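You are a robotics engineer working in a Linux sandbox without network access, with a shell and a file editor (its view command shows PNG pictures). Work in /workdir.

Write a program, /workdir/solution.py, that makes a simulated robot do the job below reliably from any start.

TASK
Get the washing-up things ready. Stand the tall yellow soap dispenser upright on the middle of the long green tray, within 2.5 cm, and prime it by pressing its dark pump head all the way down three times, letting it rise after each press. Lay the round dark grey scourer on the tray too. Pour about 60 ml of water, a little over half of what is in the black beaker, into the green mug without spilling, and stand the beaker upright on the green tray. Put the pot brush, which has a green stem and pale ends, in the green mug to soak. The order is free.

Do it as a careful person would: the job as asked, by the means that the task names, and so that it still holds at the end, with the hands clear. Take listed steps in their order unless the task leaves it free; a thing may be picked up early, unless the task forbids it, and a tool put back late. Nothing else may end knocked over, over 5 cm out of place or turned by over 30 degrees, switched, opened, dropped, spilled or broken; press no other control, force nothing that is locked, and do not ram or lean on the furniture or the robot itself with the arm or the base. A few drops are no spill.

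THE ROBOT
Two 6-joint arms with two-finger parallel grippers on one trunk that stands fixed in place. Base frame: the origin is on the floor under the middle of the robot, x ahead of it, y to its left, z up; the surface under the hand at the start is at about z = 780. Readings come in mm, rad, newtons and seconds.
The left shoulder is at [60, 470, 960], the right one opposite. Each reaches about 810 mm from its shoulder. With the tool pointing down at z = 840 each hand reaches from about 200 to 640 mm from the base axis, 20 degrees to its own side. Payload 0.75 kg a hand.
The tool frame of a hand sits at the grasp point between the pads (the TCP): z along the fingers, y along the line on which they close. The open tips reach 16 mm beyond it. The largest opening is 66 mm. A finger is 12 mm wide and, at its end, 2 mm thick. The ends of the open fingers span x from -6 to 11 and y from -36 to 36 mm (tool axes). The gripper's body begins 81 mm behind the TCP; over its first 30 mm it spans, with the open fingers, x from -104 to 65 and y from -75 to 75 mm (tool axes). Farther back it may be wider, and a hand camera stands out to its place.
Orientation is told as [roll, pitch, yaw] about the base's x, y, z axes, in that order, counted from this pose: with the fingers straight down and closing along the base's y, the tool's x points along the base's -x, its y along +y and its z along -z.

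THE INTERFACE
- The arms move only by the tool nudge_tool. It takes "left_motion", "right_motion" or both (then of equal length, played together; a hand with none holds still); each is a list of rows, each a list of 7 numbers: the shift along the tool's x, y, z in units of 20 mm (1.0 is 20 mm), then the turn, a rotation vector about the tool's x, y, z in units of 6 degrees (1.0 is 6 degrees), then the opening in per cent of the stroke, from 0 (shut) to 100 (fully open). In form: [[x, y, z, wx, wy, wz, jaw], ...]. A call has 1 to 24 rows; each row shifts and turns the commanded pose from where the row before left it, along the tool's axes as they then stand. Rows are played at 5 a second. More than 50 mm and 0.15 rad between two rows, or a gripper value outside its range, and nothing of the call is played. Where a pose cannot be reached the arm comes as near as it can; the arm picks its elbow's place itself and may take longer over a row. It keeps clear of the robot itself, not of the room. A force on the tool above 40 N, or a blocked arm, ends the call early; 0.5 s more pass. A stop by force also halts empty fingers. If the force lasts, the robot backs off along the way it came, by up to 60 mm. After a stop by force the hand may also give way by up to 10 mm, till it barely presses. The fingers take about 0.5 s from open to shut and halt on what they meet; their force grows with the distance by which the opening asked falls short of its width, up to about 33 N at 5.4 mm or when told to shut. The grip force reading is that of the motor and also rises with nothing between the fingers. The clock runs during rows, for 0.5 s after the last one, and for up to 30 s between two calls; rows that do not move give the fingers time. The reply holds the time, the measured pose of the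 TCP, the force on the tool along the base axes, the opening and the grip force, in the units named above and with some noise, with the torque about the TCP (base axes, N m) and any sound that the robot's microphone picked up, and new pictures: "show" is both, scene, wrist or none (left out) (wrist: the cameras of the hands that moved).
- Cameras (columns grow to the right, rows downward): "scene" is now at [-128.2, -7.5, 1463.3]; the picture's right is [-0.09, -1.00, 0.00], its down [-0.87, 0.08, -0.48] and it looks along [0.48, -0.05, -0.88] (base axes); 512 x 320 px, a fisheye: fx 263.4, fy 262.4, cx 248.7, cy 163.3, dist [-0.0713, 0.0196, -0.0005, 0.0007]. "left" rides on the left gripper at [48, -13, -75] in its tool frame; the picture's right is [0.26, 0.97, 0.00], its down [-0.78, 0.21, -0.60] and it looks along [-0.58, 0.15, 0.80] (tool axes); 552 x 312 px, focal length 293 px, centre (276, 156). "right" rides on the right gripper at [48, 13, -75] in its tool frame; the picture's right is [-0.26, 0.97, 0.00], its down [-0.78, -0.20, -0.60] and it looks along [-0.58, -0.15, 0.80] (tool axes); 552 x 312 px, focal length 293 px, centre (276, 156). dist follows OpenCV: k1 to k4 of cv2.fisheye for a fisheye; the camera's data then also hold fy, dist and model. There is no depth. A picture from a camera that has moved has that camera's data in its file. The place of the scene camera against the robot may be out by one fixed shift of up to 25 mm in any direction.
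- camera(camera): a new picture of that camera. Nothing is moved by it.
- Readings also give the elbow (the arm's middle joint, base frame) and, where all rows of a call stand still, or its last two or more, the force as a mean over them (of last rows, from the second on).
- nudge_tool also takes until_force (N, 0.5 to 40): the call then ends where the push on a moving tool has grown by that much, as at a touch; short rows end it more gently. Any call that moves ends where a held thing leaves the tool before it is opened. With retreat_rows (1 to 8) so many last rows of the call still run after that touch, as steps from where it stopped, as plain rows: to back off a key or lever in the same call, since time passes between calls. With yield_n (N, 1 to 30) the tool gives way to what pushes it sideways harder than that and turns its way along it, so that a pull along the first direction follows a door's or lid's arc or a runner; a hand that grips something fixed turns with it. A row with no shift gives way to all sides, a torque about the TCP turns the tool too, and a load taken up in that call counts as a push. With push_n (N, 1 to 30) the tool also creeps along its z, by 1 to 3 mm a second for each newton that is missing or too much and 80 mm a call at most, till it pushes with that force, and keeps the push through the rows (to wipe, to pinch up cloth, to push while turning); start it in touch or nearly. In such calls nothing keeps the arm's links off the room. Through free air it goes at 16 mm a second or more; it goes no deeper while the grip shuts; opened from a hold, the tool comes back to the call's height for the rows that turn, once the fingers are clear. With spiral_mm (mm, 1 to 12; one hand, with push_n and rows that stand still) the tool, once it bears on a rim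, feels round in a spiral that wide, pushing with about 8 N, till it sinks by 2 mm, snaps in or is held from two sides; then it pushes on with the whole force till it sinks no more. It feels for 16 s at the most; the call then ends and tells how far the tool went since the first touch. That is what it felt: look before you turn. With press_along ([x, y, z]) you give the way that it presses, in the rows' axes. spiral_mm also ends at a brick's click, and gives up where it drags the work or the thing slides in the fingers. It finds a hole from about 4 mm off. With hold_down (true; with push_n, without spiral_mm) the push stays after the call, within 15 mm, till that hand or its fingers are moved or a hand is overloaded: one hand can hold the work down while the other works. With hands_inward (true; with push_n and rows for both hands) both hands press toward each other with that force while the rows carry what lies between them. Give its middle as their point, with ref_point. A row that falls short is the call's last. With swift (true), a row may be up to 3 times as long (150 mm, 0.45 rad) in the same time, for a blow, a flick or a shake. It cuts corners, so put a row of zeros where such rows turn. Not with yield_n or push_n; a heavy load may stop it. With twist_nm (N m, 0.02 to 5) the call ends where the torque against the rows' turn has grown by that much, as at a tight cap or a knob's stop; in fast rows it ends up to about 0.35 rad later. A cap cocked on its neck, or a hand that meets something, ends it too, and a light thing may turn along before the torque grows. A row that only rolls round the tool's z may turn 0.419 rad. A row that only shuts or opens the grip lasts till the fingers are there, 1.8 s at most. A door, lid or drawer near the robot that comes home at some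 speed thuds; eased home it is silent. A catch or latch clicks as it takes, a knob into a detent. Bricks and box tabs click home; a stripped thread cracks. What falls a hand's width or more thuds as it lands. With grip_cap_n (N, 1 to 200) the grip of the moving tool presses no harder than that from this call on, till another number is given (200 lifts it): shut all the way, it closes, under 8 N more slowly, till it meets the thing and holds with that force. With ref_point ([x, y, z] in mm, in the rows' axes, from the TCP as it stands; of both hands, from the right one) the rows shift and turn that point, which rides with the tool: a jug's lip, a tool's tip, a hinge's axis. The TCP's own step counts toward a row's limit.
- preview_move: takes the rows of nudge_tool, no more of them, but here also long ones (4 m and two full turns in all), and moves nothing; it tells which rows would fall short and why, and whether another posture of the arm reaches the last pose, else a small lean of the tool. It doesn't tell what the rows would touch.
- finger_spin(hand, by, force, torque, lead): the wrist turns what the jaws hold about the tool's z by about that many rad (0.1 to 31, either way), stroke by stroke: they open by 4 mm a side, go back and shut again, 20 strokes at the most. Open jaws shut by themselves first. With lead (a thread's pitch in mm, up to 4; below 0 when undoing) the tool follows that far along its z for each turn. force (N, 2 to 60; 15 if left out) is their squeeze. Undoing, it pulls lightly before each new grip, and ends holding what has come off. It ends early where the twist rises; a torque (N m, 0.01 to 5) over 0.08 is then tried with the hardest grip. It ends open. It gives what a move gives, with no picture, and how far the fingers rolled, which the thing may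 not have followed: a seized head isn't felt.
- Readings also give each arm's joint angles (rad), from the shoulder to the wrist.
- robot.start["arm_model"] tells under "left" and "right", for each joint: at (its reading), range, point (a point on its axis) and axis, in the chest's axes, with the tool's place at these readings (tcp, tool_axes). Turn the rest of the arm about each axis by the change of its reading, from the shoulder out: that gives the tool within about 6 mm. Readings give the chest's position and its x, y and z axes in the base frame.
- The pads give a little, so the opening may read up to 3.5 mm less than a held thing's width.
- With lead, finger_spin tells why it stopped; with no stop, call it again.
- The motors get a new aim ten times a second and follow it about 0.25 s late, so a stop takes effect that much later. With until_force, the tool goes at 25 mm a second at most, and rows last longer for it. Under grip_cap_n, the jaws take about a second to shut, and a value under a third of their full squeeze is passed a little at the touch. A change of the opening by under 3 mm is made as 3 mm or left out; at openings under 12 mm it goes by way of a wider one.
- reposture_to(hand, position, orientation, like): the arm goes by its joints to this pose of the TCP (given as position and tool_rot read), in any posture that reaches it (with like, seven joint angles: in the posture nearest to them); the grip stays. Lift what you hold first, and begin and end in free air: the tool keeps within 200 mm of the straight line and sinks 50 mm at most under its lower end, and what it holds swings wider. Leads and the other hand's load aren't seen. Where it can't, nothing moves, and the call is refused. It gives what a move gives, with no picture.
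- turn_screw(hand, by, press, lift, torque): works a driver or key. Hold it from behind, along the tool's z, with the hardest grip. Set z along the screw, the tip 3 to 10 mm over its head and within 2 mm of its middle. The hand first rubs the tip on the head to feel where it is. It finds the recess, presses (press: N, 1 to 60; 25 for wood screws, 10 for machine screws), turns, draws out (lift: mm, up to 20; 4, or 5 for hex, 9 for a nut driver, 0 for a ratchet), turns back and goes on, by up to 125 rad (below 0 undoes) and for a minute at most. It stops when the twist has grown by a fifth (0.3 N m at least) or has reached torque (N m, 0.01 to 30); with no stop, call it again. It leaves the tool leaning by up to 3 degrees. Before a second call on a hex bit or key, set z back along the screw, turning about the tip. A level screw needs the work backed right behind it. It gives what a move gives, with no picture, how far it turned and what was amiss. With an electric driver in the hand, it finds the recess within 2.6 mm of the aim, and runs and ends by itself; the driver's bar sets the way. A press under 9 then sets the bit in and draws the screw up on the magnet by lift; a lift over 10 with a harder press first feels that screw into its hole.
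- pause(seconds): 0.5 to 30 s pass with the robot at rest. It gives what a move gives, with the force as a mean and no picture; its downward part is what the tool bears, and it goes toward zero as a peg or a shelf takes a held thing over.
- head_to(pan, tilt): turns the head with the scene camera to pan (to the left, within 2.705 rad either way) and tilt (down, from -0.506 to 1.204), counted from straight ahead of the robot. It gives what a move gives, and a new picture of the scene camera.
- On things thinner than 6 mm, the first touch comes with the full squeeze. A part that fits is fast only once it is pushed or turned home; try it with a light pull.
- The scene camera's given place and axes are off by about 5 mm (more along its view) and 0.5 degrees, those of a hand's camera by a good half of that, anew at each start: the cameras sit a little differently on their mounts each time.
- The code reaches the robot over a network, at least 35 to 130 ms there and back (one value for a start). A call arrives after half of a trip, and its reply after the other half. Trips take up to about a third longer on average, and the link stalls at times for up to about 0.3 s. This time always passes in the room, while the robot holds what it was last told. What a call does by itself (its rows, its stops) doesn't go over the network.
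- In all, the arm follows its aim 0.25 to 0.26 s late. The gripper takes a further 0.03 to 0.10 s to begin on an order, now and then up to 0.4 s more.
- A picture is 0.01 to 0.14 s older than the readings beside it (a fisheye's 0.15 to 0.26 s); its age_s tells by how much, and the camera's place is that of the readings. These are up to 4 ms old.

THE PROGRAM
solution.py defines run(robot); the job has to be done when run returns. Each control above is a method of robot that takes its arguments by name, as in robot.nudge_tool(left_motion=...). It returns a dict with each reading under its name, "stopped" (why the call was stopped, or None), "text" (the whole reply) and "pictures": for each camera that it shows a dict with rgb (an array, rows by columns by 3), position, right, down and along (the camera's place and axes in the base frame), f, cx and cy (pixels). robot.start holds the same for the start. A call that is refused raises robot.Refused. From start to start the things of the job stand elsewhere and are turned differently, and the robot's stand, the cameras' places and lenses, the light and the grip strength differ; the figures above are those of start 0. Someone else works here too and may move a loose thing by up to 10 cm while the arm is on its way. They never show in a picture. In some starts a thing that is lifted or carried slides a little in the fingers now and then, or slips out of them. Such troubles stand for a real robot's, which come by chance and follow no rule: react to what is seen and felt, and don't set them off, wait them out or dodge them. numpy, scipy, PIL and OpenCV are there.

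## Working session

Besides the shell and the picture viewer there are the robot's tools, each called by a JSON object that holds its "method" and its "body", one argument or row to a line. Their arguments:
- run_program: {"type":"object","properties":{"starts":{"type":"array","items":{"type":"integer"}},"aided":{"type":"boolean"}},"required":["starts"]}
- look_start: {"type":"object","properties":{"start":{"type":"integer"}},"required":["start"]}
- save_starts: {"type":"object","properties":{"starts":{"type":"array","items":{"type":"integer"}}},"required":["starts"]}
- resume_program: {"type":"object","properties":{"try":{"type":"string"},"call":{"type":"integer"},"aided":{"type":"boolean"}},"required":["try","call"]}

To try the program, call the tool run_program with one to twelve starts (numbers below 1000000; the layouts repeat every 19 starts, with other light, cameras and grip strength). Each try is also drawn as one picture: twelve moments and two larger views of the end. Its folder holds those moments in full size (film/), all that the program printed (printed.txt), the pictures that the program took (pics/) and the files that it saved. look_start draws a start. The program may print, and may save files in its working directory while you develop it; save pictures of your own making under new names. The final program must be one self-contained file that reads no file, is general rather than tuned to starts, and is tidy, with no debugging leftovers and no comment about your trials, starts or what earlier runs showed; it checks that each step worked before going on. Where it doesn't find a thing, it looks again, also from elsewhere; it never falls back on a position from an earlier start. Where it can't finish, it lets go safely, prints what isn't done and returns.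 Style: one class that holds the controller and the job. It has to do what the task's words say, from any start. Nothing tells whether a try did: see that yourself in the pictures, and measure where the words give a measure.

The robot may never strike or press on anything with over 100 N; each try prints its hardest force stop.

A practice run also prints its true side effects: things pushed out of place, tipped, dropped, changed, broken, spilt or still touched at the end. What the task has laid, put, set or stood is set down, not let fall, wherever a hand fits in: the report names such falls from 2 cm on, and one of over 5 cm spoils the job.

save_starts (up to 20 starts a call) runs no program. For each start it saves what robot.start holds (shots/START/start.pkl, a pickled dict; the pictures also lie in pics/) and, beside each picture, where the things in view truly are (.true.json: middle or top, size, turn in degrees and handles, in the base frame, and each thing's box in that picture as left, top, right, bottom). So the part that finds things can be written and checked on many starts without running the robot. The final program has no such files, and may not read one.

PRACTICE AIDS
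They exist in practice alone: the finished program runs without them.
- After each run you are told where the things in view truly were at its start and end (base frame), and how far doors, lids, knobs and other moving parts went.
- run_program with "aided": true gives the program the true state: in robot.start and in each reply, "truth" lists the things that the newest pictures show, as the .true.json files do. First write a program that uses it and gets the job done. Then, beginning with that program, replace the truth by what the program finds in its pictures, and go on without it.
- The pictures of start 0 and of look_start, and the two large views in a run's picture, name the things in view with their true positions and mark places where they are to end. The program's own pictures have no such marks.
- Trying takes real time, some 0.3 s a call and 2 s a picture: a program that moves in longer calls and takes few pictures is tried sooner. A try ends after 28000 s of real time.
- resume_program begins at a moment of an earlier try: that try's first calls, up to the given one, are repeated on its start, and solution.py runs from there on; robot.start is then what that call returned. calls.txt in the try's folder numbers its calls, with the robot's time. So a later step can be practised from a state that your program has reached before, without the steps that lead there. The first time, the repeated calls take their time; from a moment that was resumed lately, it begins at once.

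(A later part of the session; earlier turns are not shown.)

{"method": "run_program", "body": {
  "starts": [22,23,27,24,25,26,30,33],
  "aided": true
}}

```text
start 22: the program ran to its end; ended at 391 s after 271 calls; force stops 0; side effects: none; picture: runs/041_start22/film.png
truly, at the start (base frame, mm): soap dispenser middle [565.0, 284.0, 887.0], turned 19.0 degrees; sponge tray middle [630.0, 60.0, 788.0], turned 79.0 degrees; soap pump middle [571.0, 268.0, 1024.0], slid to -0.0 (shut 0.0, open 14.0); steel scourer middle [490.0, -185.0, 793.0], turned -165.0 degrees; beaker middle [348.0, 230.0, 823.0], turned -21.0 degrees; tea mug middle [334.0, 21.0, 828.0], turned 146.0 degrees; pot brush middle [304.0, -181.0, 839.0], turned -110.0 degrees; floor fan vanes middle [12.0, -686.0, 990.0], turned to 0.0 degrees (shut 0.0, open 180.0); small pot middle [400.0, -700.0, 818.0], turned -90.0 degrees
truly, at the end (base frame, mm): soap dispenser middle [626.0, 58.0, 891.0], turned 15.0 degrees; sponge tray middle [629.0, 60.0, 788.0], turned 79.0 degrees; soap pump middle [631.0, 41.0, 1028.0], slid to -0.0 (shut 0.0, open 14.0); steel scourer middle [613.0, -10.0, 797.0], turned 178.0 degrees; beaker middle [642.0, 134.0, 827.0], turned -28.0 degrees; tea mug middle [334.0, 21.0, 828.0], turned 146.0 degrees; pot brush middle [344.0, 13.0, 843.0], turned -110.0 degrees; water jug middle [400.0, 560.0, 845.0], turned -90.0 degrees; floor fan vanes middle [12.0, -686.0, 990.0], turned to 0.0 degrees (shut 0.0, open 180.0); small pot middle [400.0, -700.0, 818.0], turned -90.0 degrees
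truly, parts that move: soap pump slides from 0 (shut) to 14 (open) mm: -0 at the start, -0 to 14 on the way, -0 at the end; floor fan vanes turns from 0 (shut) to 180 (open) degrees: 0 at the start, 0 to 0 on the way, 0 at the end; cartridge lock lever slides from 0 (shut) to 28 (open) mm: 27.7 at the start, 27.7 to 27.7 on the way, 27.7 at the end; table stove knob turns from 0 (shut) to 150 (open) degrees: 0 at the start, 0 to 0 on the way, 0 at the end; rice cooker cook key slides from 0 (shut) to 2 (open) mm: -0 at the start, -0 to -0 on the way, -0 at the end; cartridge cover turns from 0 (shut) to 115 (open) degrees: -0 at the start, -0 to -0 on the way, -0 at the end; rice cooker lid turns from 0 (shut) to 100 (open) degrees: -0 at the start, -0 to -0 on the way, -0 at the end; sesame mill crank turns from 0 (shut) to 360 (open) degrees: -0 at the start, -0 to -0 on the way, -0 at the end
Trying again: the beaker has slid in the fingers.
Trying again: the dispenser has slid in the fingers.
All is done.
beaL beaker 112.6ml slid:bea@31:27 slid:bea@32:26 scoR disL slid:dis@94:28 slid:dis@95:26 disL beaL beaker 111.8ml mug 56.8ml bruR calls 271 t 391 cpu 36

start 23: the program ran to its end; ended at 406 s after 239 calls; force stops 0; side effects: soap pump tipped; picture: runs/041_start23/film.png
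truly, at the start (base frame, mm): soap dispenser middle [534.0, 330.0, 887.0], turned -63.0 degrees; sponge tray middle [635.0, 58.0, 788.0], turned 76.0 degrees; soap pump middle [518.0, 322.0, 1024.0], slid to -0.0 (shut 0.0, open 14.0); steel scourer middle [533.0, -248.0, 793.0], turned -135.0 degrees; beaker middle [376.0, 106.0, 823.0], turned -91.0 degrees; tea mug middle [449.0, -15.0, 828.0], turned -159.0 degrees; pot brush middle [459.0, -135.0, 839.0], turned 164.0 degrees; floor fan vanes middle [12.0, -736.0, 990.0], turned to 0.0 degrees (shut 0.0, open 180.0)
truly, at the end (base frame, mm): soap dispenser middle [643.0, -4.0, 818.0], turned -137.0 degrees; sponge tray middle [586.0, 68.0, 788.0], turned 65.0 degrees; soap pump middle [741.0, -99.0, 809.0], slid to -0.0 (shut 0.0, open 14.0); steel scourer middle [552.0, 3.0, 797.0], turned -116.0 degrees; beaker middle [620.0, 134.0, 827.0], turned -61.0 degrees; tea mug middle [446.0, -15.0, 828.0], turned -159.0 degrees; pot brush middle [463.0, -7.0, 843.0], turned -155.0 degrees; water jug middle [400.0, 510.0, 845.0], turned -90.0 degrees; floor fan vanes middle [12.0, -736.0, 990.0], turned to 0.0 degrees (shut 0.0, open 180.0)
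truly, parts that move: soap pump slides from 0 (shut) to 14 (open) mm: -0 at the start, -0 to -0 on the way, -0 at the end; floor fan vanes turns from 0 (shut) to 180 (open) degrees: 0 at the start, 0 to 0 on the way, 0 at the end; cartridge lock lever slides from 0 (shut) to 28 (open) mm: 27.7 at the start, 27.6 to 27.7 on the way, 27.6 at the end; table stove knob turns from 0 (shut) to 150 (open) degrees: 0 at the start, 0 to 0 on the way, 0 at the end; rice cooker cook key slides from 0 (shut) to 2 (open) mm: -0 at the start, -0 to -0 on the way, -0 at the end; rice cooker lid turns from 0 (shut) to 100 (open) degrees: -0 at the start, -0 to -0 on the way, -0 at the end; cartridge cover turns from 0 (shut) to 115 (open) degrees: -0 at the start, -0 to -0 on the way, -0 at the end; sesame mill crank turns from 0 (shut) to 360 (open) degrees: -0 at the start, -0 to -0 on the way, -0 at the end
Trying again: the scourer is no longer where it was.
Not done: the dispenser is not in its place; the pump has been pressed 0 times.
disL slid:dis@26:20 regrip:dis@27 slid:dis@28:40 moved:tra@45:50 scoR moved:sco@73:59 moved:sco@75:10 beaL beaker 111.4ml mug 61.1ml bruR scoR moved:dis@213:65 calls 239 t 406 cpu 38

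start 27: the program ran to its end; ended at 322 s after 212 calls; force stops 0; side effects: none; picture: runs/041_start27/film.png
truly, at the start (base frame, mm): soap dispenser middle [418.0, 378.0, 887.0], turned -47.0 degrees; sponge tray middle [628.0, 132.0, 788.0], turned -86.0 degrees; soap pump middle [405.0, 366.0, 1024.0], slid to -0.0 (shut 0.0, open 14.0); steel scourer middle [487.0, -113.0, 793.0], turned -65.0 degrees; beaker middle [385.0, 280.0, 823.0], turned 114.0 degrees; tea mug middle [381.0, 84.0, 828.0], turned -94.0 degrees; pot brush middle [426.0, -223.0, 839.0], turned -56.0 degrees; floor fan vanes middle [12.0, -686.0, 990.0], turned to 0.0 degrees (shut 0.0, open 180.0); small pot middle [400.0, -700.0, 818.0], turned -90.0 degrees
truly, at the end (base frame, mm): soap dispenser middle [625.0, 133.0, 891.0], turned -63.0 degrees; sponge tray middle [627.0, 133.0, 788.0], turned -86.0 degrees; soap pump middle [610.0, 126.0, 1028.0], slid to -0.0 (shut 0.0, open 14.0); steel scourer middle [618.0, 212.0, 797.0], turned -36.0 degrees; beaker middle [636.0, 57.0, 827.0], turned 73.0 degrees; tea mug middle [381.0, 86.0, 828.0], turned -95.0 degrees; pot brush middle [380.0, 103.0, 843.0], turned 35.0 degrees; water jug middle [400.0, 560.0, 845.0], turned -90.0 degrees; floor fan vanes middle [12.0, -686.0, 990.0], turned to 0.0 degrees (shut 0.0, open 180.0); small pot middle [400.0, -700.0, 818.0], turned -90.0 degrees
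truly, parts that move: soap pump slides from 0 (shut) to 14 (open) mm: -0 at the start, -0 to 14 on the way, -0 at the end; floor fan vanes turns from 0 (shut) to 180 (open) degrees: 0 at the start, 0 to 0 on the way, 0 at the end; cartridge lock lever slides from 0 (shut) to 28 (open) mm: 27.7 at the start, 27.7 to 27.7 on the way, 27.7 at the end; table stove knob turns from 0 (shut) to 150 (open) degrees: 0 at the start, 0 to 0 on the way, 0 at the end; cartridge cover turns from 0 (shut) to 115 (open) degrees: -0 at the start, -0 to -0 on the way, -0 at the end; rice cooker cook key slides from 0 (shut) to 2 (open) mm: -0 at the start, -0 to -0 on the way, -0 at the end; sesame mill crank turns from 0 (shut) to 360 (open) degrees: -0 at the start, -0 to -0 on the way, -0 at the end; rice cooker lid turns from 0 (shut) to 100 (open) degrees: -0 at the start, -0 to -0 on the way, -0 at the end
All is done.
beaL beaker 110.8ml mug 58.4ml bruR scoL disL calls 212 t 322 cpu 27

start 24: the program ran to its end; ended at 295 s after 205 calls; force stops 0; side effects: none; picture: runs/041_start24/film.png
truly, at the start (base frame, mm): soap dispenser middle [403.0, 175.0, 887.0], turned 6.0 degrees; sponge tray middle [554.0, -5.0, 788.0], turned 95.0 degrees; soap pump middle [405.0, 158.0, 1024.0], slid to -0.0 (shut 0.0, open 14.0); steel scourer middle [486.0, -334.0, 793.0], turned -69.0 degrees; beaker middle [414.0, 62.0, 823.0], turned -56.0 degrees; tea mug middle [292.0, -113.0, 828.0], turned -59.0 degrees; pot brush middle [391.0, -152.0, 839.0], turned -151.0 degrees; water jug middle [350.0, 410.0, 845.0], turned -90.0 degrees; rice measure middle [540.0, 470.0, 815.0], turned -90.0 degrees
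truly, at the end (base frame, mm): soap dispenser middle [548.0, -9.0, 891.0], turned -9.0 degrees; sponge tray middle [556.0, -3.0, 788.0], turned 95.0 degrees; soap pump middle [546.0, -26.0, 1028.0], slid to -0.0 (shut 0.0, open 14.0); steel scourer middle [560.0, -75.0, 797.0], turned -60.0 degrees; beaker middle [547.0, 70.0, 827.0], turned -35.0 degrees; tea mug middle [292.0, -113.0, 828.0], turned -59.0 degrees; pot brush middle [286.0, -98.0, 843.0], turned -121.0 degrees; water jug middle [350.0, 410.0, 845.0], turned -90.0 degrees; rice measure middle [540.0, 470.0, 815.0], turned -90.0 degrees
truly, parts that move: soap pump slides from 0 (shut) to 14 (open) mm: -0 at the start, -0 to 14 on the way, -0 at the end; rice cooker cook key slides from 0 (shut) to 2 (open) mm: -0 at the start, -0 to -0 on the way, -0 at the end; rice cooker lid turns from 0 (shut) to 100 (open) degrees: -0 at the start, -0 to -0 on the way, -0 at the end; table stove knob turns from 0 (shut) to 150 (open) degrees: 0 at the start, 0 to 0 on the way, 0 at the end; cartridge lock lever slides from 0 (shut) to 28 (open) mm: 27.7 at the start, 27.7 to 27.7 on the way, 27.7 at the end; cartridge cover turns from 0 (shut) to 115 (open) degrees: -0 at the start, -0 to -0 on the way, -0 at the end
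All is done.
scoR disL beaL beaker 113.0ml mug 57.5ml bruR calls 205 t 294 cpu 27

start 25: the program ran to its end; ended at 306 s after 209 calls; force stops 0; side effects: none; picture: runs/041_start25/film.png
truly, at the start (base frame, mm): soap dispenser middle [538.0, 203.0, 887.0], turned 102.0 degrees; sponge tray middle [604.0, -16.0, 788.0], turned -122.0 degrees; soap pump middle [555.0, 207.0, 1024.0], slid to -0.0 (shut 0.0, open 14.0); steel scourer middle [515.0, -206.0, 793.0], turned -158.0 degrees; beaker middle [305.0, 133.0, 823.0], turned -55.0 degrees; tea mug middle [415.0, 42.0, 828.0], turned -74.0 degrees; pot brush middle [403.0, -257.0, 839.0], turned 153.0 degrees; water jug middle [400.0, 460.0, 845.0], turned -90.0 degrees
truly, at the end (base frame, mm): soap dispenser middle [603.0, -16.0, 891.0], turned 101.0 degrees; sponge tray middle [604.0, -16.0, 788.0], turned -122.0 degrees; soap pump middle [620.0, -13.0, 1028.0], slid to -0.0 (shut 0.0, open 14.0); steel scourer middle [562.0, -78.0, 797.0], turned -163.0 degrees; beaker middle [648.0, 54.0, 827.0], turned -73.0 degrees; tea mug middle [417.0, 44.0, 828.0], turned -77.0 degrees; pot brush middle [418.0, 59.0, 843.0], turned -159.0 degrees; water jug middle [400.0, 460.0, 845.0], turned -90.0 degrees
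truly, parts that move: soap pump slides from 0 (shut) to 14 (open) mm: -0 at the start, -0 to 14 on the way, -0 at the end; rice cooker cook key slides from 0 (shut) to 2 (open) mm: -0 at the start, -0 to -0 on the way, -0 at the end; cartridge lock lever slides from 0 (shut) to 28 (open) mm: 27.7 at the start, 27.7 to 27.7 on the way, 27.7 at the end; table stove knob turns from 0 (shut) to 150 (open) degrees: 0 at the start, 0 to 0 on the way, 0 at the end; cartridge cover turns from 0 (shut) to 115 (open) degrees: -0 at the start, -0 to -0 on the way, -0 at the end; rice cooker lid turns from 0 (shut) to 100 (open) degrees: -0 at the start, -0 to -0 on the way, -0 at the end; sesame mill crank turns from 0 (shut) to 360 (open) degrees: -0 at the start, -0 to -0 on the way, -0 at the end
All is done.
beaL beaker 112.3ml mug 54.6ml bruR scoR disL calls 209 t 306 cpu 27

start 26: the program ran to its end; ended at 395 s after 270 calls; force stops 0; side effects: none; picture: runs/041_start26/film.png
truly, at the start (base frame, mm): soap dispenser middle [364.0, 129.0, 887.0], turned 9.0 degrees; sponge tray middle [588.0, -122.0, 788.0], turned -80.0 degrees; soap pump middle [367.0, 112.0, 1024.0], slid to -0.0 (shut 0.0, open 14.0); steel scourer middle [391.0, -460.0, 793.0], turned -166.0 degrees; beaker middle [358.0, -63.0, 823.0], turned -65.0 degrees; tea mug middle [315.0, -167.0, 828.0], turned 166.0 degrees; pot brush middle [321.0, -351.0, 839.0], turned -102.0 degrees; water jug middle [350.0, 310.0, 845.0], turned -90.0 degrees
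truly, at the end (base frame, mm): soap dispenser middle [583.0, -125.0, 891.0], turned -26.0 degrees; sponge tray middle [589.0, -121.0, 788.0], turned -80.0 degrees; soap pump middle [575.0, -141.0, 1028.0], slid to -0.0 (shut 0.0, open 14.0); steel scourer middle [600.0, -187.0, 797.0], turned -164.0 degrees; beaker middle [574.0, -40.0, 827.0], turned -26.0 degrees; tea mug middle [315.0, -167.0, 828.0], turned 166.0 degrees; pot brush middle [329.0, -173.0, 843.0], turned -132.0 degrees; water jug middle [350.0, 310.0, 845.0], turned -90.0 degrees
truly, parts that move: soap pump slides from 0 (shut) to 14 (open) mm: -0 at the start, -0 to 14 on the way, -0 at the end; rice cooker cook key slides from 0 (shut) to 2 (open) mm: -0 at the start, -0 to -0 on the way, -0 at the end; table stove knob turns from 0 (shut) to 150 (open) degrees: 0 at the start, 0 to 0 on the way, 0 at the end; cartridge lock lever slides from 0 (shut) to 28 (open) mm: 27.7 at the start, 27.7 to 27.7 on the way, 27.7 at the end; cartridge cover turns from 0 (shut) to 115 (open) degrees: -0 at the start, -0 to -0 on the way, -0 at the end; sesame mill crank turns from 0 (shut) to 360 (open) degrees: -0 at the start, -0 to -0 on the way, -0 at the end
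Trying again: the beaker has slid in the fingers.
All is done.
scoR beaR beaker 112.8ml slid:bea@67:32 slid:bea@68:25 beaR beaker 112.6ml mug 61.9ml bruR disL disR calls 270 t 395 cpu 35

start 30: the program ran to its end; ended at 308 s after 215 calls; force stops 0; side effects: none; picture: runs/041_start30/film.png
truly, at the start (base frame, mm): soap dispenser middle [573.0, 164.0, 887.0], turned -92.0 degrees; sponge tray middle [623.0, -52.0, 788.0], turned 83.0 degrees; soap pump middle [556.0, 164.0, 1024.0], slid to -0.0 (shut 0.0, open 14.0); steel scourer middle [467.0, -350.0, 793.0], turned 74.0 degrees; beaker middle [392.0, 73.0, 823.0], turned -120.0 degrees; tea mug middle [363.0, -190.0, 828.0], turned -124.0 degrees; pot brush middle [372.0, -386.0, 839.0], turned 174.0 degrees; water jug middle [400.0, 409.0, 845.0], turned -90.0 degrees
truly, at the end (base frame, mm): soap dispenser middle [623.0, -53.0, 891.0], turned -93.0 degrees; sponge tray middle [623.0, -52.0, 788.0], turned 83.0 degrees; soap pump middle [605.0, -52.0, 1028.0], slid to -0.0 (shut 0.0, open 14.0); steel scourer middle [613.0, -123.0, 797.0], turned 78.0 degrees; beaker middle [632.0, 26.0, 827.0], turned -102.0 degrees; tea mug middle [363.0, -190.0, 828.0], turned -124.0 degrees; pot brush middle [373.0, -176.0, 843.0], turned -136.0 degrees; water jug middle [400.0, 409.0, 845.0], turned -90.0 degrees
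truly, parts that move: soap pump slides from 0 (shut) to 14 (open) mm: -0 at the start, -0 to 14 on the way, -0 at the end; table stove knob turns from 0 (shut) to 150 (open) degrees: 0 at the start, 0 to 0 on the way, 0 at the end; cartridge lock lever slides from 0 (shut) to 28 (open) mm: 27.7 at the start, 27.7 to 27.7 on the way, 27.7 at the end; cartridge cover turns from 0 (shut) to 115 (open) degrees: -0 at the start, -0 to -0 on the way, -0 at the end; rice cooker cook key slides from 0 (shut) to 2 (open) mm: -0 at the start, -0 to -0 on the way, -0 at the end; rice cooker lid turns from 0 (shut) to 100 (open) degrees: -0 at the start, -0 to -0 on the way, -0 at the end; sesame mill crank turns from 0 (shut) to 360 (open) degrees: -0 at the start, -0 to -0 on the way, -0 at the end
All is done.
beaR beaker 110.6ml mug 60.8ml bruR scoR disL calls 215 t 308 cpu 27

start 33: the program ran to its end; ended at 615 s after 367 calls; force stops 12, the hardest at 40 N; side effects: tea mug was pushed out of place; picture: runs/041_start33/film.png
truly, at the start (base frame, mm): soap dispenser middle [445.0, 168.0, 887.0], turned 162.0 degrees; sponge tray middle [594.0, -17.0, 788.0], turned -69.0 degrees; soap pump middle [451.0, 184.0, 1024.0], slid to -0.0 (shut 0.0, open 14.0); steel scourer middle [477.0, -363.0, 793.0], turned 121.0 degrees; beaker middle [377.0, 61.0, 823.0], turned -41.0 degrees; tea mug middle [406.0, -93.0, 828.0], turned -71.0 degrees; pot brush middle [295.0, -188.0, 839.0], turned 65.0 degrees; water jug middle [400.0, 409.0, 845.0], turned -90.0 degrees
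truly, at the end (base frame, mm): soap dispenser middle [592.0, -19.0, 891.0], turned 133.0 degrees; sponge tray middle [594.0, -17.0, 788.0], turned -69.0 degrees; soap pump middle [604.0, -8.0, 1028.0], slid to -0.0 (shut 0.0, open 14.0); steel scourer middle [621.0, -82.0, 797.0], turned 117.0 degrees; beaker middle [562.0, 49.0, 827.0], turned 16.0 degrees; tea mug middle [425.0, -201.0, 828.0], turned -32.0 degrees; pot brush middle [410.0, -192.0, 843.0], turned 75.0 degrees; water jug middle [400.0, 409.0, 845.0], turned -90.0 degrees
truly, parts that move: soap pump slides from 0 (shut) to 14 (open) mm: -0 at the start, -0 to 14 on the way, -0 at the end; table stove knob turns from 0 (shut) to 150 (open) degrees: 0 at the start, 0 to 0 on the way, 0 at the end; cartridge lock lever slides from 0 (shut) to 28 (open) mm: 27.7 at the start, 27.7 to 27.7 on the way, 27.7 at the end; cartridge cover turns from 0 (shut) to 115 (open) degrees: -0 at the start, -0 to -0 on the way, -0 at the end; rice cooker cook key slides from 0 (shut) to 2 (open) mm: -0 at the start, -0 to -0 on the way, -0 at the end; rice cooker lid turns from 0 (shut) to 100 (open) degrees: -0 at the start, -0 to -0 on the way, -0 at the end; sesame mill crank turns from 0 (shut) to 360 (open) degrees: -0 at the start, -0 to -0 on the way, -0 at the end; salad spinner lid turns from 0 (shut) to 100 (open) degrees: -0 at the start, -0 to -0 on the way, -0 at the end
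Trying again: the left arm is held up.
Trying again: the left arm is held up.
Trying again: the left arm is held up.
Trying again: the left arm is held up.
Trying again: the left hand does not get to its goal.
All is done.
scoR beaR beaker 112.0ml mug 59.4ml bruR moved:mug@122:10 disL stop@156:stopped in r stop@157:stopped in r stop@158:stopped in r stop@159:stopped in r stop@160:stopped in r stop@161:stopped in r stop@162:stopped in r stop@163:stopped in r slid:dis@163:14 stop@164:stopped in r stop@165:stopped in r stop@166:stopped in r stop@167:stopped in r moved:bru@194:28 moved:bru@195:44 disR bruR moved:mug@247:99 moved:mug@248:49 regrip:bru@250 slid:bru@251:28 regrip:bru@252 moved:mug@271:13 bruR moved:mug@298:29 slid:bru@298:11 moved:mug@300:113 moved:mug@301:10 calls 367 t 615 cpu 46
```

```bash
cd /workdir; ls; ls runs | tail -20
```

```text
__pycache__
dev
m0.png
m1.png
m2.png
m3.png
pics
runs
shots
solution.py
src
start0
summ.py
029_start1
030_start1
031_start1
032_start1
033_start1
034_start1
035_start1
036_start11
037_start14
038_start11
039_start14
040_start1
041_start22
041_start23
041_start24
041_start25
041_start26
041_start27
041_start30
041_start33
```

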